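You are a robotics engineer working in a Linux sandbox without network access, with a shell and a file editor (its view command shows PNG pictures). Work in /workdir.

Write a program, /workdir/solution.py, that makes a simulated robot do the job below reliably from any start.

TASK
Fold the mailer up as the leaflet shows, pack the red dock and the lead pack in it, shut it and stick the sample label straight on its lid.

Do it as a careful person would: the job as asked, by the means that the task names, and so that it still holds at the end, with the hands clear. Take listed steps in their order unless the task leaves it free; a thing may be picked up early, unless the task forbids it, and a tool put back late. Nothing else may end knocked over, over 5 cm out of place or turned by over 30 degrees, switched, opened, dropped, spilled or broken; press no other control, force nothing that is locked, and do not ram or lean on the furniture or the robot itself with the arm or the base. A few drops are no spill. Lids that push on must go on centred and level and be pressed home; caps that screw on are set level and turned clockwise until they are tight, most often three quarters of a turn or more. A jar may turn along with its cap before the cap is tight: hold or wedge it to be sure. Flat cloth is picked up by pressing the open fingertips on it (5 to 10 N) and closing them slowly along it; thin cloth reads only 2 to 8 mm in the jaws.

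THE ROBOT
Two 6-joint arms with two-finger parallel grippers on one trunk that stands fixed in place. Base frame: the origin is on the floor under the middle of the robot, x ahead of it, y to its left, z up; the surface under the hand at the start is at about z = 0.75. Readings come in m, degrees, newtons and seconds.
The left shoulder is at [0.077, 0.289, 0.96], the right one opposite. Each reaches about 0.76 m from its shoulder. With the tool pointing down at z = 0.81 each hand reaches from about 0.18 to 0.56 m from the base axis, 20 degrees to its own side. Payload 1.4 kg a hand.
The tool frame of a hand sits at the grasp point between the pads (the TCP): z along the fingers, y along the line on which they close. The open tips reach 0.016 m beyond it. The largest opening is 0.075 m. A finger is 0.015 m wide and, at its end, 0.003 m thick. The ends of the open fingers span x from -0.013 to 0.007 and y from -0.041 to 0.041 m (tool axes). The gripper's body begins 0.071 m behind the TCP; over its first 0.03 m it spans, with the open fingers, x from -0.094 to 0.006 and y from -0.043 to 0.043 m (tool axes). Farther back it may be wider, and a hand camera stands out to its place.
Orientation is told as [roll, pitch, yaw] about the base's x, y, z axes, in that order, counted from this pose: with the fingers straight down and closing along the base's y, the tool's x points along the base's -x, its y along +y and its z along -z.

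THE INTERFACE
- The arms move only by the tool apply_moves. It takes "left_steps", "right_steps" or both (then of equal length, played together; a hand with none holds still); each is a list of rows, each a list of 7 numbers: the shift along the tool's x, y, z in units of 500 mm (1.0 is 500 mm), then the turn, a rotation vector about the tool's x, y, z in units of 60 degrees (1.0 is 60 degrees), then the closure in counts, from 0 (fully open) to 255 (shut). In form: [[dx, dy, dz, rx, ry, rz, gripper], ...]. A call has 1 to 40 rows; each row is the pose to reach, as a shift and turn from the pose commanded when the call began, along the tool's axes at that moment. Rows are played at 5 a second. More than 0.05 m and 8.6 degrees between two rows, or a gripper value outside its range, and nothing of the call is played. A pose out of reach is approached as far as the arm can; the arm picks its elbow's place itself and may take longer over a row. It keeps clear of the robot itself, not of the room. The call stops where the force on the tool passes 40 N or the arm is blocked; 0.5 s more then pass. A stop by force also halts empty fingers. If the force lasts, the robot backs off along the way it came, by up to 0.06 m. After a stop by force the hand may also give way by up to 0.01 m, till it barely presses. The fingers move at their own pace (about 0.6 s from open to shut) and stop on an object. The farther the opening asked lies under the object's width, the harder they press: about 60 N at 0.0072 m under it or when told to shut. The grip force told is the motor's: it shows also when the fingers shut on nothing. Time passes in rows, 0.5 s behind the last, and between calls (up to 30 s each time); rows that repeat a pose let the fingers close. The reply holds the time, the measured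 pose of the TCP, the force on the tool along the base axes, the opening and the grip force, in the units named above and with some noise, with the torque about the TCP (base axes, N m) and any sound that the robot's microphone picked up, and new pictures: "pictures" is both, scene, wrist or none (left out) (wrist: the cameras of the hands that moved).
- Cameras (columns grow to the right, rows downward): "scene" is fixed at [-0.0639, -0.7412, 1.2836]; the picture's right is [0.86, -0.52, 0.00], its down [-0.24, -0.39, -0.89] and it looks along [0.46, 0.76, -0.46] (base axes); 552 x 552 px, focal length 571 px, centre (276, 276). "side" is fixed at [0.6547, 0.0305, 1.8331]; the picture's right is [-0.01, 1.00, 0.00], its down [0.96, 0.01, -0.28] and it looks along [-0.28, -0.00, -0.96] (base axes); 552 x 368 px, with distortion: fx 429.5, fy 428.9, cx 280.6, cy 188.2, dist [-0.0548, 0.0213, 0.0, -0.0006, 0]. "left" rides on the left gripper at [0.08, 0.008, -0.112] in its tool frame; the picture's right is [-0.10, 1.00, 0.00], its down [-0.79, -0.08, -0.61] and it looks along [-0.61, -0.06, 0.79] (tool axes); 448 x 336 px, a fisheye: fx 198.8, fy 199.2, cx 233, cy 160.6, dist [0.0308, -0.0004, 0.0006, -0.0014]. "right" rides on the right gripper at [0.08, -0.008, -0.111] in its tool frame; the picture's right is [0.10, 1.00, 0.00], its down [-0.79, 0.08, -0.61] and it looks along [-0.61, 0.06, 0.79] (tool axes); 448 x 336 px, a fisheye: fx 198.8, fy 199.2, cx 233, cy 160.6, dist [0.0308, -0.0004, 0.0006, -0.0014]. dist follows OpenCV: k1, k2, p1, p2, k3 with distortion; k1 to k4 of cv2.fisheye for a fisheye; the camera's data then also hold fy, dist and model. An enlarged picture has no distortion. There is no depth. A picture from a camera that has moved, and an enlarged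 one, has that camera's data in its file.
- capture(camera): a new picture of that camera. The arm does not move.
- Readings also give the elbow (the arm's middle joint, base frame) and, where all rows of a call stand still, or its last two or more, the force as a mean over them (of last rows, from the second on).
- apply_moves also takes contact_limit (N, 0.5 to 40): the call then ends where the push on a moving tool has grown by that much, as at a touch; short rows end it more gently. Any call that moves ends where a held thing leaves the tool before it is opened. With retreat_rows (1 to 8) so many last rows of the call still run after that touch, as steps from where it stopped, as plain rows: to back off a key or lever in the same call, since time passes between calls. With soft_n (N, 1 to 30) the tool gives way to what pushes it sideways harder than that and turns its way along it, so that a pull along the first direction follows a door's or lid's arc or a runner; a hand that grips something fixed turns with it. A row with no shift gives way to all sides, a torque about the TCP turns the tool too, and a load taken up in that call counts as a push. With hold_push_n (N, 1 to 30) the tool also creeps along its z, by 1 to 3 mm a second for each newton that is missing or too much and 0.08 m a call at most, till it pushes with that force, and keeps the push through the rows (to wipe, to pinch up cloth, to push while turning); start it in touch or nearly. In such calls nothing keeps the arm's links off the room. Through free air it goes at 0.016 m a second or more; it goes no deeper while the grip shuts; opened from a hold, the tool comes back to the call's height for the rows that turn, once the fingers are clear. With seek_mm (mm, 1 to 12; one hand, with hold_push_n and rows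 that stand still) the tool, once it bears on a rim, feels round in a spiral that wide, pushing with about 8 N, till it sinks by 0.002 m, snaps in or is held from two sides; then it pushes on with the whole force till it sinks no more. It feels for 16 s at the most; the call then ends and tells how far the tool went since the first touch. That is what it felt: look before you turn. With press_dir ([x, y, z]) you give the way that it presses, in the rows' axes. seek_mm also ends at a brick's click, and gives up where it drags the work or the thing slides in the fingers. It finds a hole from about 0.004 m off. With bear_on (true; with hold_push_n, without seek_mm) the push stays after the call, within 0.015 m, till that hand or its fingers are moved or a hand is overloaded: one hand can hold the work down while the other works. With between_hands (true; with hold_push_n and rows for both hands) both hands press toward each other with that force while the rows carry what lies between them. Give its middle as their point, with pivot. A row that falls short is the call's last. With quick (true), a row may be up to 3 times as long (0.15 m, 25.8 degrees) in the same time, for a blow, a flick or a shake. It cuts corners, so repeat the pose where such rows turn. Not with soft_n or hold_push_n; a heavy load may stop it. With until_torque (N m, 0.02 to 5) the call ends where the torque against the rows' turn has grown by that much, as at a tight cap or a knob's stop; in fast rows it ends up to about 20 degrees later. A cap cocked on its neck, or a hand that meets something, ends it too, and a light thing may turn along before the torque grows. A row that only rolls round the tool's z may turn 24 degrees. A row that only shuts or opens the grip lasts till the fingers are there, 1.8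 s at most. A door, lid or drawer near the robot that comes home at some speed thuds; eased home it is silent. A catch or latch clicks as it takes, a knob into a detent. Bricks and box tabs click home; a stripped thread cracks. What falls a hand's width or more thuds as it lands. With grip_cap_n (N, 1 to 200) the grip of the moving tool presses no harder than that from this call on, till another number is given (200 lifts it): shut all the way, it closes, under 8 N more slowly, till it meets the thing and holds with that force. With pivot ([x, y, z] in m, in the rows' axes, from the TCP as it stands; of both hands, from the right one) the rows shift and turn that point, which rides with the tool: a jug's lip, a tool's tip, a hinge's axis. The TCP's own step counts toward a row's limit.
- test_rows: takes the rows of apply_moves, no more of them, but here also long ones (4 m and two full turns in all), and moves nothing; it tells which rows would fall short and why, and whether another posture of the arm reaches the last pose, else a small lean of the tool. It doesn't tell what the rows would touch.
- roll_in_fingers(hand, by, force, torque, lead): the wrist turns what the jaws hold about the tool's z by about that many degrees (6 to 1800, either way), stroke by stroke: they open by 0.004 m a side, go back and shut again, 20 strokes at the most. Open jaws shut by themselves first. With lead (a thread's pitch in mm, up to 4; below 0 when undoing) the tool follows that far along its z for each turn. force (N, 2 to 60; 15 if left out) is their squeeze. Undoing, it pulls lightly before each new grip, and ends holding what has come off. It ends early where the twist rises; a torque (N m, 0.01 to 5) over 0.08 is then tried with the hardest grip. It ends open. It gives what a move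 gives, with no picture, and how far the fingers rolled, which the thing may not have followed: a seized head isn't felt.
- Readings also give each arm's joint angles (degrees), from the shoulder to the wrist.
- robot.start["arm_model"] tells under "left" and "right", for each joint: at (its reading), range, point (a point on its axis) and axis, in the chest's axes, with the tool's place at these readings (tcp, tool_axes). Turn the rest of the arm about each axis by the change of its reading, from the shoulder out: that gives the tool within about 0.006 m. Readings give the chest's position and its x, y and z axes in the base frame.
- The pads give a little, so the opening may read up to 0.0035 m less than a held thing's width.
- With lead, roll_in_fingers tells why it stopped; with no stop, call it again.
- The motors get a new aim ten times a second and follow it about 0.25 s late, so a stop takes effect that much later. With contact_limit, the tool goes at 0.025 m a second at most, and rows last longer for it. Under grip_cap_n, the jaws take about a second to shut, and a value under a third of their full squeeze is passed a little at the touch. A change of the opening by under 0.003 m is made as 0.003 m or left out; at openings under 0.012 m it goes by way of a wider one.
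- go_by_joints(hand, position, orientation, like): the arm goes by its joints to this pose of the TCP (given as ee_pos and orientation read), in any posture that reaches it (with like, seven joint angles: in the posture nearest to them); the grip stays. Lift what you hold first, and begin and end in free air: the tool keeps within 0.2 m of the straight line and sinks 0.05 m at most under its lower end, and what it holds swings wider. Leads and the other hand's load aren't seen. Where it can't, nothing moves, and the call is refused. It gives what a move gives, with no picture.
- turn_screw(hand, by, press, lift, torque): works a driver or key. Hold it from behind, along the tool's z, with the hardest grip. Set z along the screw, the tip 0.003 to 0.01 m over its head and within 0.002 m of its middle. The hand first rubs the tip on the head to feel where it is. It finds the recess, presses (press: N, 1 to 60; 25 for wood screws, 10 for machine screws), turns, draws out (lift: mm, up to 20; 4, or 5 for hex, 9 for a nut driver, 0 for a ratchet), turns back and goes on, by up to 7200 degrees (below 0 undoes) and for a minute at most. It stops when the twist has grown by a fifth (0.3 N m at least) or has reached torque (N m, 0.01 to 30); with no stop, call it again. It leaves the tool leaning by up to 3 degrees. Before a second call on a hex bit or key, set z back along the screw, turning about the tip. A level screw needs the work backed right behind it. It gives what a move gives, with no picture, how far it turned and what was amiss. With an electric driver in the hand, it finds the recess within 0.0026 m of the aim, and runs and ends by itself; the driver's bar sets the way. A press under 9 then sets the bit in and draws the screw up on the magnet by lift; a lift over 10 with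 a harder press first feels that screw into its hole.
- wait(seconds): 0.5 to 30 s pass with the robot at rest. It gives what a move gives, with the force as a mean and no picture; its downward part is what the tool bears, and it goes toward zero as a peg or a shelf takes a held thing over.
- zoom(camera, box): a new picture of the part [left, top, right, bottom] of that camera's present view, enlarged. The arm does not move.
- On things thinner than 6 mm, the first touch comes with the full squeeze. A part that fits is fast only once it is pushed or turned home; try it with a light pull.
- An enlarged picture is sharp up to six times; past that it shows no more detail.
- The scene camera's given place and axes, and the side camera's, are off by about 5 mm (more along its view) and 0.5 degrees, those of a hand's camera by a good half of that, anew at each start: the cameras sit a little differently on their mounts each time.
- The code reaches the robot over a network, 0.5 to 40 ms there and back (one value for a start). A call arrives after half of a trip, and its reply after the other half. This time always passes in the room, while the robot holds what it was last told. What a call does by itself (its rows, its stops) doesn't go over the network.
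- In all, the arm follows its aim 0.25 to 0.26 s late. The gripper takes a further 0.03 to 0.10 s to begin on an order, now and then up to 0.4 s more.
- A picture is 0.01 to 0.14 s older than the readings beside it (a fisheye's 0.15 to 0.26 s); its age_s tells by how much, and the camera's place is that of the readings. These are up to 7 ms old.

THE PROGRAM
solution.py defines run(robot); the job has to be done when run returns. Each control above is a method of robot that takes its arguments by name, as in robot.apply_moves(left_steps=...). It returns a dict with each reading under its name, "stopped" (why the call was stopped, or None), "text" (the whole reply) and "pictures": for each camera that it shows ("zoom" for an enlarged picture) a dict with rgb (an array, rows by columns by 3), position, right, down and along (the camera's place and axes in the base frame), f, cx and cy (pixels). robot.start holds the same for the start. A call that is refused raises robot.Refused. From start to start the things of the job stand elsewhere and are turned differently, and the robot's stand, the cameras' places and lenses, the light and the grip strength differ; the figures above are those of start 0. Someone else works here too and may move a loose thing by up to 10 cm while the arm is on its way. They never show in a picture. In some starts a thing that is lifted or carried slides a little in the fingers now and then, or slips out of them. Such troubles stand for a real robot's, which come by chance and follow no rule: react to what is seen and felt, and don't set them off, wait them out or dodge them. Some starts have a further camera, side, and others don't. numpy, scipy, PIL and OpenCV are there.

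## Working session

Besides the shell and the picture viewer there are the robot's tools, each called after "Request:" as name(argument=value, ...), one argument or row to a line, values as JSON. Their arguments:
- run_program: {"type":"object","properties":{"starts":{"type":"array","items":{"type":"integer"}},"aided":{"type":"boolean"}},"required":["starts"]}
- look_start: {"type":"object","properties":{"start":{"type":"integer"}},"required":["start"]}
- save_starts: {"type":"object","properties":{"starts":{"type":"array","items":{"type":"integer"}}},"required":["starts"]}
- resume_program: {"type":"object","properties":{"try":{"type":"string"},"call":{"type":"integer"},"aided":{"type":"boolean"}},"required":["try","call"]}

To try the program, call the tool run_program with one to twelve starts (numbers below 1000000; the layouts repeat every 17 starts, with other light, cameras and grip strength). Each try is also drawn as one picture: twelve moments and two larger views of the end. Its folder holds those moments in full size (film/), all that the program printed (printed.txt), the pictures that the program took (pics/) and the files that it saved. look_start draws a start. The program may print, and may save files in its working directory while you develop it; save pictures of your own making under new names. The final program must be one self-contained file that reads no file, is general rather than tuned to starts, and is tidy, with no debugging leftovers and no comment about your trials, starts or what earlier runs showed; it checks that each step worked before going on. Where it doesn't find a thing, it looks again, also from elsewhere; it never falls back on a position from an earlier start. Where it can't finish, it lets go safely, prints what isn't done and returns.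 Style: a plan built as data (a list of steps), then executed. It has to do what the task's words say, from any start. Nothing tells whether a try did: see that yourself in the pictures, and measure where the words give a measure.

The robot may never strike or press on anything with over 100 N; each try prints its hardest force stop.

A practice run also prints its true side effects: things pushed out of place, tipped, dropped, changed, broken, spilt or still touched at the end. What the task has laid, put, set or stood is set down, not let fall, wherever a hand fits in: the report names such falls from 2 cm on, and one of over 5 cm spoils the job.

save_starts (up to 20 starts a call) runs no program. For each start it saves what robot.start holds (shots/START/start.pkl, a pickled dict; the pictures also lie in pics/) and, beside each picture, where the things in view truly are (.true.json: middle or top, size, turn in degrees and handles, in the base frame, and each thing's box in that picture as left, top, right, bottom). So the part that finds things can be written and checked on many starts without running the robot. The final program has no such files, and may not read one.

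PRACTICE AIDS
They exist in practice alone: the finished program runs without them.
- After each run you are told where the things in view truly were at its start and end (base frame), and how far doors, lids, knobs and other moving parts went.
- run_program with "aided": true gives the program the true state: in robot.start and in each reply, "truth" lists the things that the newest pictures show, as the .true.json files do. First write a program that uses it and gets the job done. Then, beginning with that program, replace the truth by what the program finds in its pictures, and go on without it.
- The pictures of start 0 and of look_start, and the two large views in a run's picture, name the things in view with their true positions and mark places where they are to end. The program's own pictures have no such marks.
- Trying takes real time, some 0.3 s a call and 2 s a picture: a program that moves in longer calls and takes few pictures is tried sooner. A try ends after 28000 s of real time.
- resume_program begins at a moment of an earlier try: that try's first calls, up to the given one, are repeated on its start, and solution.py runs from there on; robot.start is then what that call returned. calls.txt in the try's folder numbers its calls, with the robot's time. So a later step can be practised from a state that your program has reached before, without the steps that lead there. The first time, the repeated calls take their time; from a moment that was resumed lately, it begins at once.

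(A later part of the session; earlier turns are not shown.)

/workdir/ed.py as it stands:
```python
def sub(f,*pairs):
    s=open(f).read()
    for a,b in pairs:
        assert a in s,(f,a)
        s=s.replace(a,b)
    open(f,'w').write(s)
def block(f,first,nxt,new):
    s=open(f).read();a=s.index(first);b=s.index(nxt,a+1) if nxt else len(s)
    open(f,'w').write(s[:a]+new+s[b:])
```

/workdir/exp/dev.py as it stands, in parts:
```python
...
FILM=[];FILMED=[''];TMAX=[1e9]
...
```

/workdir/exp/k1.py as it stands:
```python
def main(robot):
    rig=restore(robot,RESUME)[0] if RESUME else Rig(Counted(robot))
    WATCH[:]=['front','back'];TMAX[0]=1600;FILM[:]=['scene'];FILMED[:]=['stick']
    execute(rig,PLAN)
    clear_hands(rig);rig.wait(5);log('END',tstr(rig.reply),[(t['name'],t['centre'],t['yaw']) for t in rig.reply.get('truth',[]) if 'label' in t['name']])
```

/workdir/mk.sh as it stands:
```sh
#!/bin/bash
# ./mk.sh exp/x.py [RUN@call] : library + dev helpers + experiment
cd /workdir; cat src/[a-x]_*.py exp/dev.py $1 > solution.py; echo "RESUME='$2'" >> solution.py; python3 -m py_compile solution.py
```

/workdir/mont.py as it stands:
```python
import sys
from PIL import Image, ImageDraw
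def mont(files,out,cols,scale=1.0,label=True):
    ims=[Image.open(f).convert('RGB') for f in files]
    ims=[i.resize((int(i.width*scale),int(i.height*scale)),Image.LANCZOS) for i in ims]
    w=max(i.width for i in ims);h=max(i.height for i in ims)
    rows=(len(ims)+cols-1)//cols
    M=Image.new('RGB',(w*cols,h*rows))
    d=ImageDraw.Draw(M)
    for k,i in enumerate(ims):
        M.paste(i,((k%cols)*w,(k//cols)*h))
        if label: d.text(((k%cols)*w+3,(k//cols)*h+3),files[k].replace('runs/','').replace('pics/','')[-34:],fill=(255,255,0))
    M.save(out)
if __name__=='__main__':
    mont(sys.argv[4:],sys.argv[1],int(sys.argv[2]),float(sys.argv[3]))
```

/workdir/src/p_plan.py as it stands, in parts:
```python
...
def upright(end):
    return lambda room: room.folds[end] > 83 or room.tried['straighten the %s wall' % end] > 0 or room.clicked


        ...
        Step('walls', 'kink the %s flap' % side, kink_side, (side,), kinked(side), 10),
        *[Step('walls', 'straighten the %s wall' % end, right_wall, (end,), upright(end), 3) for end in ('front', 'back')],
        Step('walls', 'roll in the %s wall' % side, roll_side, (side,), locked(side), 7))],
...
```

```bash
cd /workdir && rm -f v/a.png; P=runs/088_start75/pics; python3 mont.py v/a.png 3 0.8 $P/576_zoom.png $P/598_zoom.png $P/636_zoom.png $P/579_left.png $P/596_left.png $P/635_left.png; sed -n '/^def look_at_lid/,/^def [a-k]/p' src/*.py | head -30; sed -n '/^def look(/,/^def hand_error/p' src/g_track.py
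```

```text
def look_at_lid(rig):
    """The open box's rim can pass for a shut lid, but not while the dock is to be seen."""
    room = rig.room
    look(rig)
    if room.folds['lid'] > 80 and find_thing(look_down(rig, room.M, 0.02), 'dock') is not None:
        room.folds['lid'], room.worked = 0.0, dict(SHUT_LID)
        look(rig)


# ---------------------------------------------------------------- the label
LABEL, LABEL_SEAT, ON_FEEDER = tier(80, 60, 0)[[0, 1, 3, 2]], shift(mm(0, -20, 65.2)), shift(mm(0, 0, 75))
# A grasp of the label's end tells the camera's side, and how the fingers are turned on the label.
LABEL_GRASPS = [(camera, turn) for camera in (1, -1) for turn in (0, 15, -15, 30, -30)]


def fit_label(clues, T, spread):
def look(rig):
    """Sees where the mailer lies and how it is folded; in doubt, with a wider search and from elsewhere."""
    room, results = rig.room, []
    for swing in (0, 20, -20, 0):
        clues = watch(rig, swing)
        dump(rig, 'look', clues)  # DEV
        for result in readings(room, clues):
            results.append(result)
            M, folds, sure = max(results, key=lambda result: result[2])
            if sure > max(0.5 - 0.025 * len(results), 0.33):
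                room.M, room.worked = M, {}
                room.folds.update(folds, **hidden_folds(folds))
                report(rig, sure, len(results))  # DEV
                return
        if room.folds['back'] > 45 and (tipped := tipped_reading(room, clues))[2] > max(sure + 0.1, 0.35):
            room.M, room.folds, results = *tipped[:2], []
            log('TIPPED', round(tipped[2], 2))  # DEV
            with contextlib.suppress(Trouble):
                tip_back(rig)
    raise Trouble('the mailer cannot be made out')


def hand_error(rig, arm):
```

View /workdir/v/a.png

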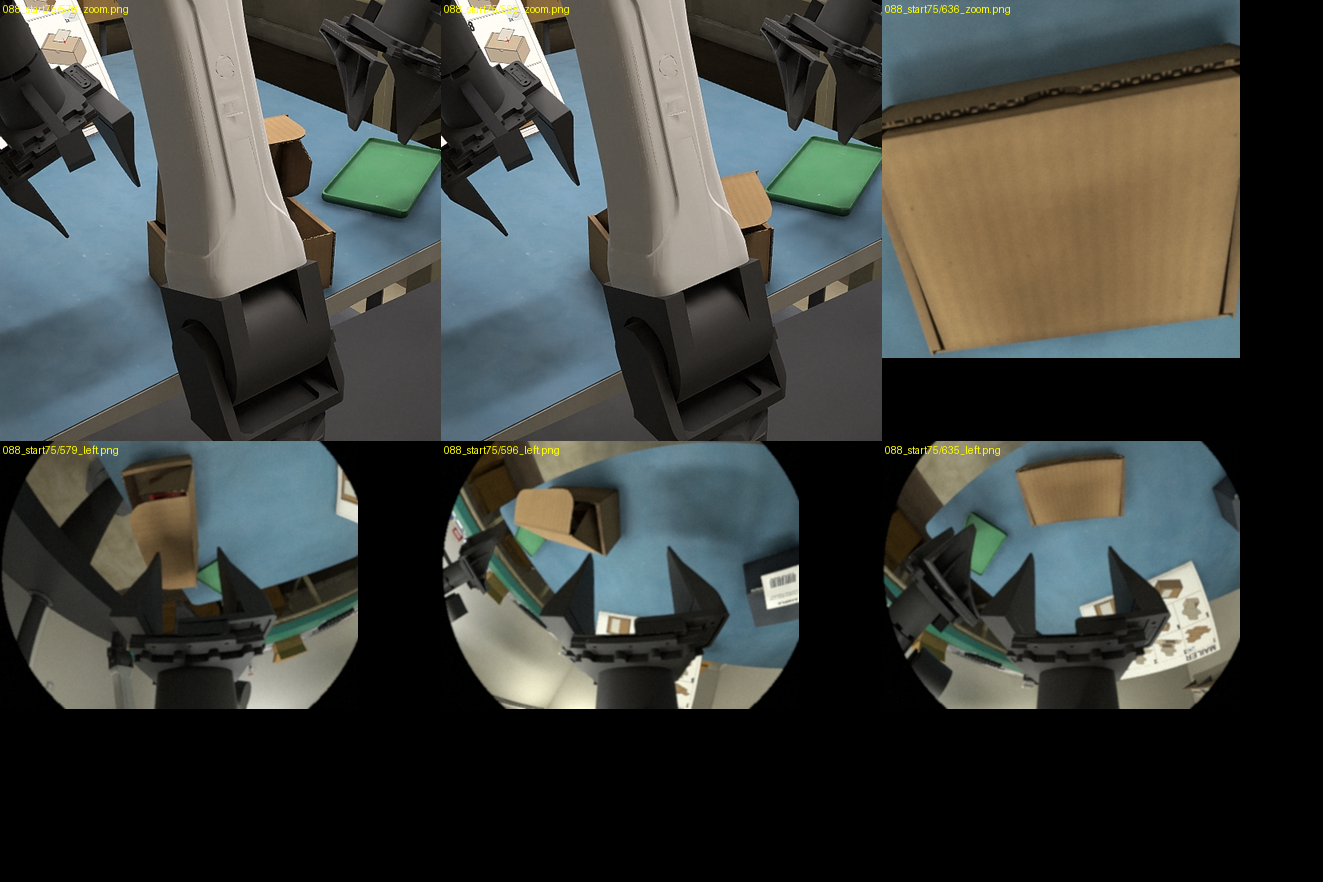

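```bash
cd /workdir && cat > /tmp/e.py <<'EOF'
from ed import *
sub('src/p_plan.py',("room.tried['straighten the %s wall' % end] > 0 or room.clicked","room.tried['straighten the %s wall' % end] > room.tried['roll in the left wall'] or room.clicked"),
("right_wall, (end,), upright(end), 3)","right_wall, (end,), upright(end), 10)"))
sub('exp/k1.py',("WATCH[:]=['front','back'];TMAX[0]=1600;FILM[:]=['scene'];FILMED[:]=['stick']","WATCH[:]=['front','back','wing left','wing right'];TMAX[0]=1800;FILM[:]=['scene'];FILMED[:]=['shut','roll in the left']"))
EOF
PYTHONPATH=. python3 /tmp/e.py; cp solution.py old/final_088.py; ./mk.sh exp/k1.py
```

```text
(no output)
```

Request:
run_program(
  starts=[83,75,87,89,80,82,77,78,79,81,85,86],
  aided=true,
)

```text
start 83: the program ran to its end; ended at 1456 s after 853 calls; force stops 2, the hardest at 51 N; side effects: none; picture: runs/089_start83/film.png
truly, at the start (base frame, m): mailer middle [0.344, 0.068, 0.751], turned -74.0 degrees; red dock middle [0.565, -0.26, 0.778], turned 112.0 degrees; mailer inside top [0.347, 0.069, 0.752], turned -74.0 degrees; lead pack middle [0.477, -0.291, 0.764], turned 106.0 degrees; sample label middle [0.384, 0.352, 0.825], turned -101.0 degrees; mailer right front ear middle [0.293, -0.051, 0.751], turned to -0.0 degrees (shut 90.0, open 0.0); mailer left outer wall middle [0.312, 0.177, 0.751], turned to -0.0 degrees (shut 90.0, open 0.0); mailer left wall top middle [0.303, 0.21, 0.751], turned to -0.0 degrees (shut 90.0, open 0.0); mailer left front ear middle [0.238, 0.143, 0.751], turned to -0.0 degrees (shut 90.0, open 0.0); mailer left inner wall middle [0.294, 0.242, 0.751], turned to -0.0 degrees (shut 90.0, open 0.0); mailer right outer wall middle [0.375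, -0.04, 0.751], turned to -0.0 degrees (shut 90.0, open 0.0); mailer right wall top middle [0.384, -0.073, 0.751], turned to -0.0 degrees (shut 90.0, open 0.0); mailer front wall middle [0.264, 0.045, 0.751], turned to 0.0 degrees (shut 90.0, open 0.0); mailer right inner wall middle [0.393, -0.106, 0.751], turned to -0.0 degrees (shut 90.0, open 0.0); mailer left back ear middle [0.394, 0.187, 0.751], turned to 0.0 degrees (shut 90.0, open 0.0); mailer back wall middle [0.423, 0.091, 0.751], turned to -0.0 degrees (shut 90.0, open 0.0)
truly, at the end (base frame, m): sample label middle [0.365, -0.1, 0.814], turned -87.0 degrees; mailer right wall top middle [0.365, -0.159, 0.815], turned to 91.0 degrees (shut 90.0, open 0.0); mailer right front ear middle [0.336, -0.159, 0.782], turned to 89.5 degrees (shut 90.0, open 0.0); label feeder middle [0.426, 0.344, 0.787], turned -101.0 degrees; mailer right outer wall middle [0.365, -0.161, 0.783], turned to 89.6 degrees (shut 90.0, open 0.0); mailer right lid wing middle [0.365, -0.149, 0.789], turned to 97.3 degrees (shut 90.0, open 0.0); mailer right inner wall middle [0.365, -0.156, 0.784], turned to 88.4 degrees (shut 90.0, open 0.0); mailer lid middle [0.362, -0.08, 0.813], turned to 91.3 degrees (shut 90.0, open 0.0); mailer front wall middle [0.31, -0.082, 0.783], turned to 89.4 degrees (shut 90.0, open 0.0); mailer tuck flap middle [0.312, -0.082, 0.782], turned to 88.3 degrees (shut 90.0, open 0.0); mailer back wall middle [0.412, -0.078, 0.783], turned to 91.0 degrees (shut 90.0, open 0.0); sample tray middle [0.523, -0.275, 0.756], turned 109.0 degrees; mailer left wall top middle [0.359, -0.001, 0.815], turned to 94.9 degrees (shut 90.0, open 0.0); mailer left lid wing middle [0.36, -0.011, 0.789], turned to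 99.3 degrees (shut 90.0, open 0.0); mailer left front ear middle [0.33, -0.002, 0.782], turned to 89.5 degrees (shut 90.0, open 0.0); mailer left outer wall middle [0.359, 0.001, 0.783], turned to 89.6 degrees (shut 90.0, open 0.0)
truly, parts that move: mailer right front ear turns from 90 (shut) to 0 (open) degrees: -0 at the start, -10.9 to 150.7 on the way, 89.5 at the end; mailer left outer wall turns from 90 (shut) to 0 (open) degrees: -0 at the start, -0 to 92.2 on the way, 89.6 at the end; mailer left wall top turns from 90 (shut) to 0 (open) degrees: -0 at the start, -1.6 to 96.2 on the way, 94.9 at the end; mailer left front ear turns from 90 (shut) to 0 (open) degrees: -0 at the start, -10.9 to 152.2 on the way, 89.5 at the end; mailer left inner wall turns from 90 (shut) to 0 (open) degrees: -0 at the start, -0 to 130.7 on the way, 84.4 at the end; mailer right outer wall turns from 90 (shut) to 0 (open) degrees: -0 at the start, -0 to 90.4 on the way, 89.6 at the end; mailer right wall top turns from 90 (shut) to 0 (open) degrees: -0 at the start, -0 to 91.4 on the way, 91 at the end; mailer front wall turns from 90 (shut) to 0 (open) degrees: 0 at the start, 0 to 143.4 on the way, 89.4 at the end
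While trying to raise the front wall: the right hand lost its way.
While trying to raise the front wall: the right hand lost its way.
While trying to raise the front wall: a move fell short: out of reach.
While trying to set the front wall upright: a move fell short: stopped in row 1 (right hand): the force on the tool passed its limit at 51 N (the readings are from after the stop); the commanded pose is now the measured one.
While trying to set the front wall upright: a move fell short: stopped in row 23 (right hand): the force on the tool passed its limit at 40 N (the readings are from after the stop); the commanded pose is now the measured one.

start 75: the program ran to its end; ended at 1125 s after 658 calls; force stops 0; side effects: none; picture: runs/089_start75/film.png
truly, at the start (base frame, m): mailer middle [0.453, 0.157, 0.751], turned -102.0 degrees; red dock middle [0.5, -0.262, 0.778], turned 32.0 degrees; mailer inside top [0.457, 0.157, 0.752], turned -102.0 degrees; lead pack middle [0.455, -0.181, 0.764], turned 26.0 degrees; sample label middle [0.46, 0.447, 0.825], turned -57.0 degrees; mailer front wall middle [0.372, 0.174, 0.751], turned to 0.0 degrees (shut 90.0, open 0.0); mailer left front ear middle [0.394, 0.272, 0.751], turned to -0.0 degrees (shut 90.0, open 0.0); mailer right front ear middle [0.353, 0.075, 0.751], turned to -0.0 degrees (shut 90.0, open 0.0); mailer left outer wall middle [0.476, 0.268, 0.751], turned to -0.0 degrees (shut 90.0, open 0.0); mailer left wall top middle [0.483, 0.302, 0.751], turned to -0.0 degrees (shut 90.0, open 0.0); mailer right outer wall middle [0.43, 0.047, 0.751], turned to -0.0 degrees (shut 90.0, open 0.0); mailer left inner wall middle [0.489, 0.335, 0.751], turned to -0.0 degrees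 (shut 90.0, open 0.0); mailer back wall middle [0.534, 0.141, 0.751], turned to -0.0 degrees (shut 90.0, open 0.0); mailer right wall top middle [0.423, 0.013, 0.751], turned to -0.0 degrees (shut 90.0, open 0.0); mailer left back ear middle [0.553, 0.24, 0.751], turned to 0.0 degrees (shut 90.0, open 0.0); mailer right inner wall middle [0.417, -0.02, 0.751], turned to -0.0 degrees (shut 90.0, open 0.0)
truly, at the end (base frame, m): mailer middle [0.416, 0.066, 0.751], turned -90.0 degrees; red dock middle [0.419, 0.094, 0.776], turned 93.0 degrees; mailer inside top [0.42, 0.066, 0.752], turned -90.0 degrees; lead pack middle [0.418, 0.043, 0.762], turned 91.0 degrees; sample label middle [0.46, 0.447, 0.825], turned -57.0 degrees; mailer left lid wing middle [0.411, 0.135, 0.827], turned to 98.2 degrees (shut 90.0, open 0.0); mailer left wall top middle [0.416, 0.145, 0.815], turned to 94.9 degrees (shut 90.0, open 0.0); mailer tuck flap middle [0.362, 0.066, 0.861], turned to 67.9 degrees (shut 90.0, open 0.0); mailer left front ear middle [0.388, 0.145, 0.781], turned to 89.5 degrees (shut 90.0, open 0.0); mailer left outer wall middle [0.416, 0.147, 0.783], turned to 89.6 degrees (shut 90.0, open 0.0); mailer left inner wall middle [0.416, 0.142, 0.783], turned to 84.4 degrees (shut 90.0, open 0.0); mailer left back ear middle [0.444, 0.145, 0.781], turned to 89.5 degrees (shut 90.0, open 0.0); mailer lid middle [0.426, 0.066, 0.845], turned to 51.4 degrees (shut 90.0, open 0.0); sample tray middle [0.478, -0.223, 0.756], turned 29.0 degrees; mailer front wall middle [0.366, 0.066, 0.783], turned to 90.9 degrees (shut 90.0, open 0.0); mailer back wall middle [0.467, 0.067, 0.783], turned to 91.2 degrees (shut 90.0, open 0.0)
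truly, parts that move: mailer front wall turns from 90 (shut) to 0 (open) degrees: 0 at the start, 0 to 144.7 on the way, 90.9 at the end; mailer left front ear turns from 90 (shut) to 0 (open) degrees: -0 at the start, -13.3 to 148.7 on the way, 89.5 at the end; mailer right front ear turns from 90 (shut) to 0 (open) degrees: -0 at the start, -13.3 to 149.7 on the way, 89.5 at the end; mailer left outer wall turns from 90 (shut) to 0 (open) degrees: -0 at the start, -0 to 91.4 on the way, 89.6 at the end; mailer left wall top turns from 90 (shut) to 0 (open) degrees: -0 at the start, -1.7 to 96.2 on the way, 94.9 at the end; mailer right outer wall turns from 90 (shut) to 0 (open) degrees: -0 at the start, -0 to 90.4 on the way, 89.6 at the end; mailer left inner wall turns from 90 (shut) to 0 (open) degrees: -0 at the start, -0 to 131.2 on the way, 84.4 at the end; mailer back wall turns from 90 (shut) to 0 (open) degrees: -0 at the start, -0 to 150.3 on the way, 91.2 at the end
While trying to lift a wing: the right hand lost its way.
Stopped: no try to shut the lid worked. Not done: shut the lid, stick the label on, press the label down.

start 87: the program ran to its end; ended at 1234 s after 723 calls; force stops 1, the hardest at 46 N; side effects: none; picture: runs/089_start87/film.png
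truly, at the start (base frame, m): mailer middle [0.443, -0.196, 0.751], turned -73.0 degrees; red dock middle [0.367, -0.479, 0.778], turned 34.0 degrees; mailer inside top [0.447, -0.195, 0.752], turned -73.0 degrees; lead pack middle [0.319, -0.399, 0.764], turned 28.0 degrees; sample label middle [0.545, 0.19, 0.825], turned -109.0 degrees; mailer left front ear middle [0.336, -0.124, 0.751], turned to -0.0 degrees (shut 90.0, open 0.0); mailer left inner wall middle [0.391, -0.023, 0.751], turned to -0.0 degrees (shut 90.0, open 0.0); mailer left wall top middle [0.401, -0.055, 0.751], turned to -0.0 degrees (shut 90.0, open 0.0); mailer left outer wall middle [0.411, -0.088, 0.751], turned to -0.0 degrees (shut 90.0, open 0.0); mailer front wall middle [0.364, -0.22, 0.751], turned to 0.0 degrees (shut 90.0, open 0.0); mailer right front ear middle [0.395, -0.316, 0.751], turned to -0.0 degrees (shut 90.0, open 0.0); sample tray middle [0.344, -0.44, 0.756], turned 31.0 degrees; mailer left back ear middle [0.492, -0.076, 0.751], turned to 0.0 degrees (shut 90.0, open 0.0); mailer right outer wall middle [0.476, -0.305, 0.751], turned to -0.0 degrees (shut 90.0, open 0.0); mailer right wall top middle [0.486, -0.337, 0.751], turned to -0.0 degrees (shut 90.0, open 0.0); mailer right inner wall middle [0.496, -0.369, 0.751], turned to -0.0 degrees (shut 90.0, open 0.0)
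truly, at the end (base frame, m): sample label middle [0.387, -0.023, 0.816], turned -94.0 degrees; mailer right wall top middle [0.377, -0.082, 0.815], turned to 95.5 degrees (shut 90.0, open 0.0); sample tray middle [0.344, -0.441, 0.756], turned 31.0 degrees; mailer left wall top middle [0.39, 0.075, 0.815], turned to 94.8 degrees (shut 90.0, open 0.0); mailer right front ear middle [0.348, -0.08, 0.782], turned to 89.5 degrees (shut 90.0, open 0.0); mailer left front ear middle [0.361, 0.077, 0.782], turned to 89.5 degrees (shut 90.0, open 0.0); mailer right outer wall middle [0.377, -0.084, 0.783], turned to 89.6 degrees (shut 90.0, open 0.0); mailer right lid wing middle [0.378, -0.074, 0.79], turned to 95.3 degrees (shut 90.0, open 0.0); mailer right inner wall middle [0.377, -0.079, 0.783], turned to 83.9 degrees (shut 90.0, open 0.0); mailer left outer wall middle [0.39, 0.077, 0.783], turned to 89.6 degrees (shut 90.0, open 0.0); mailer left inner wall middle [0.389, 0.072, 0.783], turned to 84.5 degrees (shut 90.0, open 0.0); mailer left lid wing middle [0.389, 0.065, 0.79], turned to 98.6 degrees (shut 90.0, open 0.0); mailer lid middle [0.383, -0.004, 0.814], turned to 90.4 degrees (shut 90.0, open 0.0); mailer tuck flap middle [0.334, 0.0, 0.784], turned to 89.2 degrees (shut 90.0, open 0.0); mailer front wall middle [0.332, 0.0, 0.783], turned to 89.4 degrees (shut 90.0, open 0.0); mailer back wall middle [0.434, -0.008, 0.783], turned to 90.9 degrees (shut 90.0, open 0.0)
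truly, parts that move: mailer left front ear turns from 90 (shut) to 0 (open) degrees: -0 at the start, -21.8 to 148.7 on the way, 89.5 at the end; mailer left inner wall turns from 90 (shut) to 0 (open) degrees: -0 at the start, -0 to 129 on the way, 84.5 at the end; mailer left wall top turns from 90 (shut) to 0 (open) degrees: -0 at the start, -0 to 96.2 on the way, 94.8 at the end; mailer left outer wall turns from 90 (shut) to 0 (open) degrees: -0 at the start, -0 to 90.4 on the way, 89.6 at the end; mailer front wall turns from 90 (shut) to 0 (open) degrees: 0 at the start, 0 to 147.2 on the way, 89.4 at the end; mailer right front ear turns from 90 (shut) to 0 (open) degrees: -0 at the start, -21.8 to 152.2 on the way, 89.5 at the end; mailer left back ear turns from 90 (shut) to 0 (open) degrees: 0 at the start, -25 to 152 on the way, 89.5 at the end; mailer right outer wall turns from 90 (shut) to 0 (open) degrees: -0 at the start, -0 to 90.4 on the way, 89.6 at the end
While trying to stand the lid up: a move fell short: stopped in row 1 (left hand): the force on the tool passed its limit at 46 N (the readings are from after the stop); the commanded pose is now the measured one.
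While trying to stick the label on: the label is gone.

start 89: the program ran to its end; ended at 1205 s after 690 calls; force stops 0; side effects: none; picture: runs/089_start89/film.png
truly, at the start (base frame, m): mailer middle [0.376, 0.038, 0.751], turned -108.0 degrees; red dock middle [0.389, -0.325, 0.778], turned 6.0 degrees; mailer inside top [0.38, 0.037, 0.752], turned -108.0 degrees; lead pack middle [0.385, -0.232, 0.764], turned 0.0 degrees; sample label middle [0.296, 0.415, 0.825], turned -99.0 degrees; mailer left front ear middle [0.331, 0.159, 0.751], turned to -0.0 degrees (shut 90.0, open 0.0); mailer front wall middle [0.298, 0.064, 0.751], turned to 0.0 degrees (shut 90.0, open 0.0); mailer left outer wall middle [0.412, 0.146, 0.751], turned to -0.0 degrees (shut 90.0, open 0.0); mailer right inner wall middle [0.32, -0.134, 0.751], turned to -0.0 degrees (shut 90.0, open 0.0); mailer right wall top middle [0.33, -0.102, 0.751], turned to -0.0 degrees (shut 90.0, open 0.0); mailer left wall top middle [0.423, 0.178, 0.751], turned to -0.0 degrees (shut 90.0, open 0.0); mailer right outer wall middle [0.341, -0.069, 0.751], turned to -0.0 degrees (shut 90.0, open 0.0); mailer left inner wall middle [0.433, 0.21, 0.751], turned to -0.0 degrees (shut 90.0, open 0.0); mailer right front ear middle [0.268, -0.032, 0.751], turned to -0.0 degrees (shut 90.0, open 0.0); mailer right back ear middle [0.422, -0.083, 0.751], turned to 0.0 degrees (shut 90.0, open 0.0); mailer left back ear middle [0.485, 0.109, 0.751], turned to 0.0 degrees (shut 90.0, open 0.0)
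truly, at the end (base frame, m): mailer middle [0.361, 0.089, 0.751], turned -100.0 degrees; red dock middle [0.371, 0.114, 0.776], turned 82.0 degrees; mailer inside top [0.365, 0.088, 0.752], turned -100.0 degrees; lead pack middle [0.363, 0.063, 0.762], turned -101.0 degrees; sample label middle [0.355, 0.069, 0.815], turned -100.0 degrees; mailer left wall top middle [0.374, 0.167, 0.815], turned to 94.7 degrees (shut 90.0, open 0.0); label feeder middle [0.339, 0.408, 0.787], turned -99.0 degrees; sample tray middle [0.387, -0.28, 0.756], turned 3.0 degrees; mailer left front ear middle [0.346, 0.171, 0.782], turned to 89.5 degrees (shut 90.0, open 0.0); mailer left outer wall middle [0.375, 0.169, 0.783], turned to 89.6 degrees (shut 90.0, open 0.0); mailer left lid wing middle [0.373, 0.158, 0.789], turned to 96.0 degrees (shut 90.0, open 0.0); mailer left inner wall middle [0.374, 0.164, 0.783], turned to 84.6 degrees (shut 90.0, open 0.0); mailer left back ear middle [0.402, 0.162, 0.781], turned to 89.5 degrees (shut 90.0, open 0.0); mailer lid middle [0.361, 0.089, 0.813], turned to 91.1 degrees (shut 90.0, open 0.0); mailer front wall middle [0.31, 0.098, 0.783], turned to 89.4 degrees (shut 90.0, open 0.0); mailer tuck flap middle [0.312, 0.097, 0.782], turned to 88.5 degrees (shut 90.0, open 0.0)
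truly, parts that move: mailer left front ear turns from 90 (shut) to 0 (open) degrees: -0 at the start, -17.4 to 147.9 on the way, 89.5 at the end; mailer front wall turns from 90 (shut) to 0 (open) degrees: 0 at the start, 0 to 145.7 on the way, 89.4 at the end; mailer left outer wall turns from 90 (shut) to 0 (open) degrees: -0 at the start, -0 to 90.7 on the way, 89.6 at the end; mailer right inner wall turns from 90 (shut) to 0 (open) degrees: -0 at the start, -0 to 139.7 on the way, 88.5 at the end; mailer right wall top turns from 90 (shut) to 0 (open) degrees: -0 at the start, -0 to 91.4 on the way, 90.9 at the end; mailer left wall top turns from 90 (shut) to 0 (open) degrees: -0 at the start, -1.6 to 96.1 on the way, 94.7 at the end; mailer right outer wall turns from 90 (shut) to 0 (open) degrees: -0 at the start, -0 to 90.4 on the way, 89.6 at the end; mailer left inner wall turns from 90 (shut) to 0 (open) degrees: -0 at the start, -0 to 133.7 on the way, 84.6 at the end
While trying to kink the left flap: the left hand lost its way.

start 80: the program ran to its end; ended at 1500 s after 824 calls; force stops 0; side effects: none; picture: runs/089_start80/film.png
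truly, at the start (base frame, m): mailer middle [0.405, 0.094, 0.751], turned -108.0 degrees; red dock middle [0.565, -0.184, 0.778], turned 82.0 degrees; mailer inside top [0.409, 0.093, 0.752], turned -108.0 degrees; lead pack middle [0.474, -0.165, 0.764], turned 76.0 degrees; sample label middle [0.412, 0.49, 0.825], turned -84.0 degrees; mailer left front ear middle [0.36, 0.215, 0.751], turned to -0.0 degrees (shut 90.0, open 0.0); mailer front wall middle [0.327, 0.12, 0.751], turned to 0.0 degrees (shut 90.0, open 0.0); mailer left outer wall middle [0.441, 0.201, 0.751], turned to -0.0 degrees (shut 90.0, open 0.0); mailer left wall top middle [0.451, 0.234, 0.751], turned to -0.0 degrees (shut 90.0, open 0.0); mailer left inner wall middle [0.462, 0.266, 0.751], turned to -0.0 degrees (shut 90.0, open 0.0); mailer right front ear middle [0.297, 0.024, 0.751], turned to -0.0 degrees (shut 90.0, open 0.0); mailer left back ear middle [0.514, 0.164, 0.751], turned to 0.0 degrees (shut 90.0, open 0.0); mailer back wall middle [0.484, 0.068, 0.751], turned to -0.0 degrees (shut 90.0, open 0.0); mailer right outer wall middle [0.37, -0.014, 0.751], turned to -0.0 degrees (shut 90.0, open 0.0); label feeder middle [0.455, 0.494, 0.787], turned -84.0 degrees; mailer right wall top middle [0.359, -0.046, 0.751], turned to -0.0 degrees (shut 90.0, open 0.0)
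truly, at the end (base frame, m): mailer middle [0.412, 0.0, 0.751], turned -94.0 degrees; red dock middle [0.581, -0.206, 0.778], turned 101.0 degrees; mailer inside top [0.416, -0.001, 0.752], turned -94.0 degrees; lead pack middle [0.487, -0.215, 0.764], turned 94.0 degrees; sample label middle [0.412, 0.49, 0.825], turned -84.0 degrees; mailer right inner wall middle [0.399, -0.162, 0.78], turned to 65.8 degrees (shut 90.0, open 0.0); mailer right wall top middle [0.4, -0.147, 0.751], turned to 0.9 degrees (shut 90.0, open 0.0); mailer right front ear middle [0.378, -0.077, 0.781], turned to 88.3 degrees (shut 90.0, open 0.0); mailer right lid wing middle [0.496, -0.103, 0.843], turned to 0.8 degrees (shut 90.0, open 0.0); mailer right outer wall middle [0.403, -0.113, 0.751], turned to 0.0 degrees (shut 90.0, open 0.0); mailer left wall top middle [0.418, 0.078, 0.815], turned to 93.7 degrees (shut 90.0, open 0.0); mailer right back ear middle [0.434, -0.081, 0.781], turned to 89.0 degrees (shut 90.0, open 0.0); mailer left outer wall middle [0.418, 0.081, 0.783], turned to 89.6 degrees (shut 90.0, open 0.0); mailer left inner wall middle [0.417, 0.075, 0.783], turned to 85.7 degrees (shut 90.0, open 0.0); mailer left lid wing middle [0.502, 0.084, 0.856], turned to 40.8 degrees (shut 90.0, open 0.0); sample tray middle [0.537, -0.213, 0.756], turned 98.0 degrees
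truly, parts that move: mailer left front ear turns from 90 (shut) to 0 (open) degrees: -0 at the start, -13.8 to 150.1 on the way, 90.7 at the end; mailer front wall turns from 90 (shut) to 0 (open) degrees: 0 at the start, 0 to 144.9 on the way, 91 at the end; mailer left outer wall turns from 90 (shut) to 0 (open) degrees: -0 at the start, -0 to 90.8 on the way, 89.6 at the end; mailer left wall top turns from 90 (shut) to 0 (open) degrees: -0 at the start, -1.7 to 94.5 on the way, 93.7 at the end; mailer left inner wall turns from 90 (shut) to 0 (open) degrees: -0 at the start, -0 to 131 on the way, 85.7 at the end; mailer right front ear turns from 90 (shut) to 0 (open) degrees: -0 at the start, -13.8 to 158.2 on the way, 88.3 at the end; mailer left back ear turns from 90 (shut) to 0 (open) degrees: 0 at the start, -41.7 to 140.8 on the way, 89.5 at the end; mailer back wall turns from 90 (shut) to 0 (open) degrees: -0 at the start, -0 to 153.4 on the way, 91.1 at the end
Stopped: no try to roll in the right wall worked. Not done: roll in the right wall, bend the tuck, bend the left wing, crease the left wing, bend the right wing, crease the right wing, place the mailer for packing, pack the pack, pack the dock, place the mailer for the label, stand the lid up, shut the lid, stick the label on, press the label down.

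start 82: the program ran to its end; ended at 1345 s after 788 calls; force stops 0; side effects: none; picture: runs/089_start82/film.png
truly, at the start (base frame, m): mailer middle [0.462, 0.048, 0.751], turned -126.0 degrees; red dock middle [0.529, -0.246, 0.778], turned 157.0 degrees; mailer inside top [0.465, 0.046, 0.752], turned -126.0 degrees; lead pack middle [0.488, -0.33, 0.764], turned 151.0 degrees; sample label middle [0.478, 0.387, 0.825], turned -117.0 degrees; label feeder middle [0.516, 0.367, 0.787], turned -117.0 degrees; sample tray middle [0.509, -0.287, 0.756], turned 154.0 degrees; dustpan middle [0.092, 0.813, 0.88], turned -6.0 degrees; mailer left front ear middle [0.456, 0.178, 0.751], turned to -0.0 degrees (shut 90.0, open 0.0); mailer right inner wall middle [0.355, -0.097, 0.751], turned to -0.0 degrees (shut 90.0, open 0.0); mailer front wall middle [0.395, 0.097, 0.751], turned to 0.0 degrees (shut 90.0, open 0.0)
truly, at the end (base frame, m): mailer middle [0.429, 0.14, 0.751], turned -103.0 degrees; red dock middle [0.438, 0.166, 0.776], turned 79.0 degrees; mailer inside top [0.433, 0.139, 0.752], turned -103.0 degrees; lead pack middle [0.425, 0.116, 0.762], turned 78.0 degrees; sample label middle [0.423, 0.123, 0.814], turned -102.0 degrees; mailer left wall top middle [0.446, 0.217, 0.815], turned to 95.0 degrees (shut 90.0, open 0.0); mailer left front ear middle [0.418, 0.223, 0.782], turned to 89.5 degrees (shut 90.0, open 0.0); mailer front wall middle [0.379, 0.151, 0.783], turned to 89.4 degrees (shut 90.0, open 0.0); mailer tuck flap middle [0.381, 0.151, 0.782], turned to 88.5 degrees (shut 90.0, open 0.0); mailer left lid wing middle [0.445, 0.208, 0.789], turned to 96.0 degrees (shut 90.0, open 0.0); mailer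 left outer wall middle [0.447, 0.219, 0.783], turned to 89.6 degrees (shut 90.0, open 0.0); mailer left inner wall middle [0.446, 0.214, 0.783], turned to 84.4 degrees (shut 90.0, open 0.0); mailer lid middle [0.429, 0.14, 0.813], turned to 91.1 degrees (shut 90.0, open 0.0); mailer right wall top middle [0.412, 0.063, 0.815], turned to 90.7 degrees (shut 90.0, open 0.0); mailer right front ear middle [0.384, 0.07, 0.782], turned to 89.5 degrees (shut 90.0, open 0.0); label feeder middle [0.516, 0.367, 0.787], turned -118.0 degrees
truly, parts that move: mailer left front ear turns from 90 (shut) to 0 (open) degrees: -0 at the start, -14.9 to 153.1 on the way, 89.5 at the end; mailer right inner wall turns from 90 (shut) to 0 (open) degrees: -0 at the start, -0.2 to 140 on the way, 88.6 at the end; mailer front wall turns from 90 (shut) to 0 (open) degrees: 0 at the start, 0 to 145.4 on the way, 89.4 at the end; mailer right wall top turns from 90 (shut) to 0 (open) degrees: -0 at the start, -0 to 91.2 on the way, 90.7 at the end; mailer right outer wall turns from 90 (shut) to 0 (open) degrees: -0 at the start, -0 to 90.4 on the way, 89.6 at the end; mailer right back ear turns from 90 (shut) to 0 (open) degrees: 0 at the start, -27.7 to 154.8 on the way, 89.5 at the end; mailer right front ear turns from 90 (shut) to 0 (open) degrees: -0 at the start, -14.9 to 153.6 on the way, 89.5 at the end; mailer left outer wall turns from 90 (shut) to 0 (open) degrees: -0 at the start, -0 to 90.5 on the way, 89.6 at the end
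While trying to raise the front wall: the left hand lost its way.
While trying to raise the front wall: the left hand lost its way.

start 77: the program ran to its end; ended at 1282 s after 749 calls; force stops 0; side effects: none; picture: runs/089_start77/film.png
truly, at the start (base frame, m): mailer middle [0.413, 0.03, 0.751], turned -87.0 degrees; red dock middle [0.404, -0.253, 0.779], turned 143.0 degrees; mailer inside top [0.417, 0.03, 0.752], turned -87.0 degrees; lead pack middle [0.344, -0.325, 0.765], turned 137.0 degrees; sample label middle [0.396, 0.39, 0.825], turned -60.0 degrees; mailer left front ear middle [0.327, 0.127, 0.751], turned to 0.0 degrees (shut 90.0, open 0.0); mailer front wall middle [0.331, 0.026, 0.751], turned to 0.0 degrees (shut 90.0, open 0.0); mailer left outer wall middle [0.407, 0.143, 0.751], turned to 0.0 degrees (shut 90.0, open 0.0); mailer left wall top middle [0.406, 0.177, 0.751], turned to -0.0 degrees (shut 90.0, open 0.0); mailer left inner wall middle [0.404, 0.211, 0.751], turned to -0.0 degrees (shut 90.0, open 0.0); mailer right front ear middle [0.337, -0.075, 0.751], turned to 0.0 degrees (shut 90.0, open 0.0); mailer left back ear middle [0.489, 0.135, 0.751], turned to -0.0 degrees (shut 90.0, open 0.0); mailer back wall middle [0.496, 0.035, 0.751], turned to -0.0 degrees (shut 90.0, open 0.0); mailer right outer wall middle [0.419, -0.083, 0.751], turned to 0.1 degrees (shut 90.0, open 0.0); mailer right wall top middle [0.421, -0.117, 0.751], turned to -0.1 degrees (shut 90.0, open 0.0); mailer right inner wall middle [0.423, -0.15, 0.751], turned to -0.1 degrees (shut 90.0, open 0.0)
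truly, at the end (base frame, m): mailer middle [0.364, -0.007, 0.751], turned -94.0 degrees; red dock middle [0.374, 0.017, 0.776], turned 87.0 degrees; mailer inside top [0.368, -0.008, 0.752], turned -94.0 degrees; lead pack middle [0.368, -0.032, 0.762], turned 85.0 degrees; sample label middle [0.361, -0.027, 0.814], turned -94.0 degrees; sample tray middle [0.367, -0.286, 0.756], turned 144.0 degrees; mailer right wall top middle [0.358, -0.086, 0.815], turned to 91.7 degrees (shut 90.0, open 0.0); mailer right front ear middle [0.329, -0.084, 0.782], turned to 89.5 degrees (shut 90.0, open 0.0); mailer left wall top middle [0.37, 0.071, 0.815], turned to 95.0 degrees (shut 90.0, open 0.0); label feeder middle [0.434, 0.411, 0.787], turned -60.0 degrees; mailer right outer wall middle [0.358, -0.088, 0.783], turned to 89.6 degrees (shut 90.0, open 0.0); mailer right inner wall middle [0.358, -0.083, 0.784], turned to 87.7 degrees (shut 90.0, open 0.0); mailer right lid wing middle [0.359, -0.078, 0.789], turned to 95.3 degrees (shut 90.0, open 0.0); mailer left front ear middle [0.341, 0.073, 0.782], turned to 89.5 degrees (shut 90.0, open 0.0); mailer right back ear middle [0.386, -0.088, 0.781], turned to 89.5 degrees (shut 90.0, open 0.0); mailer left outer wall middle [0.37, 0.073, 0.783], turned to 89.6 degrees (shut 90.0, open 0.0)
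truly, parts that move: mailer left front ear turns from 90 (shut) to 0 (open) degrees: 0 at the start, -14.3 to 150.2 on the way, 89.5 at the end; mailer front wall turns from 90 (shut) to 0 (open) degrees: 0 at the start, 0 to 145.1 on the way, 89.4 at the end; mailer left outer wall turns from 90 (shut) to 0 (open) degrees: 0 at the start, 0 to 92.6 on the way, 89.6 at the end; mailer left wall top turns from 90 (shut) to 0 (open) degrees: -0 at the start, -0 to 96.2 on the way, 95 at the end; mailer left inner wall turns from 90 (shut) to 0 (open) degrees: -0 at the start, -0 to 131.2 on the way, 84.4 at the end; mailer right front ear turns from 90 (shut) to 0 (open) degrees: 0 at the start, -14.3 to 151 on the way, 89.5 at the end; mailer left back ear turns from 90 (shut) to 0 (open) degrees: -0 at the start, -36.7 to 147.5 on the way, 89.5 at the end; mailer back wall turns from 90 (shut) to 0 (open) degrees: -0 at the start, -0 to 152.4 on the way, 91 at the end
While trying to kink the right flap: the right hand lost its way.

start 78: the program ran to its end; ended at 1371 s after 801 calls; force stops 1, the hardest at 40 N; side effects: none; picture: runs/089_start78/film.png
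truly, at the start (base frame, m): mailer middle [0.288, 0.114, 0.751], turned -62.0 degrees; red dock middle [0.484, -0.221, 0.778], turned 28.0 degrees; mailer inside top [0.291, 0.116, 0.752], turned -62.0 degrees; lead pack middle [0.445, -0.137, 0.764], turned 22.0 degrees; sample label middle [0.218, 0.475, 0.825], turned -91.0 degrees; mailer left back ear middle [0.312, 0.241, 0.751], turned to 0.0 degrees (shut 90.0, open 0.0); mailer back wall middle [0.361, 0.153, 0.751], turned to -0.0 degrees (shut 90.0, open 0.0); mailer left lid wing middle [0.389, 0.277, 0.751], turned to 0.0 degrees (shut 90.0, open 0.0); mailer left outer wall middle [0.235, 0.214, 0.751], turned to -0.0 degrees (shut 90.0, open 0.0); mailer lid middle [0.434, 0.191, 0.751], turned to -0.0 degrees (shut 90.0, open 0.0); mailer left wall top middle [0.219, 0.244, 0.751], turned to -0.0 degrees (shut 90.0, open 0.0); mailer left inner wall middle [0.203, 0.273, 0.751], turned to -0.0 degrees (shut 90.0, open 0.0); mailer left front ear middle [0.169, 0.165, 0.751], turned to -0.0 degrees (shut 90.0, open 0.0); mailer right back ear middle [0.407, 0.063, 0.751], turned to 0.0 degrees (shut 90.0, open 0.0); mailer tuck flap middle [0.503, 0.228, 0.751], turned to -0.0 degrees (shut 90.0, open 0.0); mailer front wall middle [0.215, 0.075, 0.751], turned to 0.0 degrees (shut 90.0, open 0.0)
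truly, at the end (base frame, m): mailer middle [0.381, 0.048, 0.751], turned -101.0 degrees; red dock middle [0.396, 0.07, 0.776], turned 78.0 degrees; mailer inside top [0.385, 0.047, 0.752], turned -101.0 degrees; lead pack middle [0.387, 0.021, 0.762], turned -100.0 degrees; sample label middle [0.37, 0.039, 0.814], turned -103.0 degrees; mailer left wall top middle [0.396, 0.125, 0.815], turned to 95.0 degrees (shut 90.0, open 0.0); mailer left front ear middle [0.367, 0.13, 0.782], turned to 89.5 degrees (shut 90.0, open 0.0); mailer left outer wall middle [0.396, 0.127, 0.783], turned to 89.6 degrees (shut 90.0, open 0.0); mailer left lid wing middle [0.395, 0.119, 0.789], turned to 89.3 degrees (shut 90.0, open 0.0); mailer left inner wall middle [0.395, 0.122, 0.783], turned to 84.3 degrees (shut 90.0, open 0.0); label feeder middle [0.261, 0.474, 0.787], turned -91.0 degrees; sample tray middle [0.465, -0.18, 0.756], turned 25.0 degrees; mailer front wall middle [0.33, 0.058, 0.783], turned to 89.4 degrees (shut 90.0, open 0.0); mailer lid middle [0.381, 0.048, 0.813], turned to 91.3 degrees (shut 90.0, open 0.0); mailer tuck flap middle [0.332, 0.057, 0.782], turned to 88.3 degrees (shut 90.0, open 0.0); mailer right wall top middle [0.365, -0.03, 0.815], turned to 91.6 degrees (shut 90.0, open 0.0)
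truly, parts that move: mailer left back ear turns from 90 (shut) to 0 (open) degrees: 0 at the start, -27.7 to 142.4 on the way, 89.5 at the end; mailer back wall turns from 90 (shut) to 0 (open) degrees: -0 at the start, -0 to 150.4 on the way, 91 at the end; mailer left lid wing turns from 90 (shut) to 0 (open) degrees: 0 at the start, 0 to 155.3 on the way, 89.3 at the end; mailer left outer wall turns from 90 (shut) to 0 (open) degrees: -0 at the start, -0 to 91.7 on the way, 89.6 at the end; mailer lid turns from 90 (shut) to 0 (open) degrees: -0 at the start, -95.9 to 91.5 on the way, 91.3 at the end; mailer left wall top turns from 90 (shut) to 0 (open) degrees: -0 at the start, -2.2 to 96.2 on the way, 95 at the end; mailer left inner wall turns from 90 (shut) to 0 (open) degrees: -0 at the start, -0 to 129.5 on the way, 84.3 at the end; mailer left front ear turns from 90 (shut) to 0 (open) degrees: -0 at the start, -10.9 to 149.2 on the way, 89.5 at the end
While trying to raise the front wall: the right hand lost its way.
While trying to raise the front wall: the left hand lost its way.
While trying to raise the front wall: the left hand lost its way.
While trying to fold in the right front ear: a move fell short: stopped in row 20 (right hand): the force on the tool passed its limit at 40 N (the readings are from after the stop); the commanded pose is now the measured one.
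While trying to kink the right flap: the right hand lost its way.
While trying to kink the right flap: the right hand lost its way.

start 79: the program ran to its end; ended at 1305 s after 746 calls; force stops 0; side effects: none; picture: runs/089_start79/film.png
truly, at the start (base frame, m): mailer middle [0.299, -0.054, 0.751], turned -118.0 degrees; red dock middle [0.29, -0.374, 0.778], turned -72.0 degrees; mailer inside top [0.303, -0.056, 0.752], turned -118.0 degrees; lead pack middle [0.38, -0.35, 0.764], turned -78.0 degrees; sample label middle [0.424, 0.238, 0.825], turned -80.0 degrees; mailer left front ear middle [0.276, 0.073, 0.751], turned to -0.0 degrees (shut 90.0, open 0.0); mailer front wall middle [0.227, -0.015, 0.751], turned to 0.0 degrees (shut 90.0, open 0.0); mailer left outer wall middle [0.353, 0.045, 0.751], turned to -0.0 degrees (shut 90.0, open 0.0); mailer left wall top middle [0.369, 0.075, 0.751], turned to -0.0 degrees (shut 90.0, open 0.0); mailer right back ear middle [0.323, -0.182, 0.751], turned to 0.0 degrees (shut 90.0, open 0.0); mailer left inner wall middle [0.385, 0.105, 0.751], turned to -0.0 degrees (shut 90.0, open 0.0); mailer left back ear middle [0.419, -0.004, 0.751], turned to 0.0 degrees (shut 90.0, open 0.0); mailer right front ear middle [0.18, -0.105, 0.751], turned to -0.0 degrees (shut 90.0, open 0.0); mailer back wall middle [0.373, -0.094, 0.751], turned to -0.0 degrees (shut 90.0, open 0.0); mailer right lid wing middle [0.399, -0.218, 0.751], turned to 0.0 degrees (shut 90.0, open 0.0); mailer right inner wall middle [0.214, -0.214, 0.751], turned to -0.0 degrees (shut 90.0, open 0.0)
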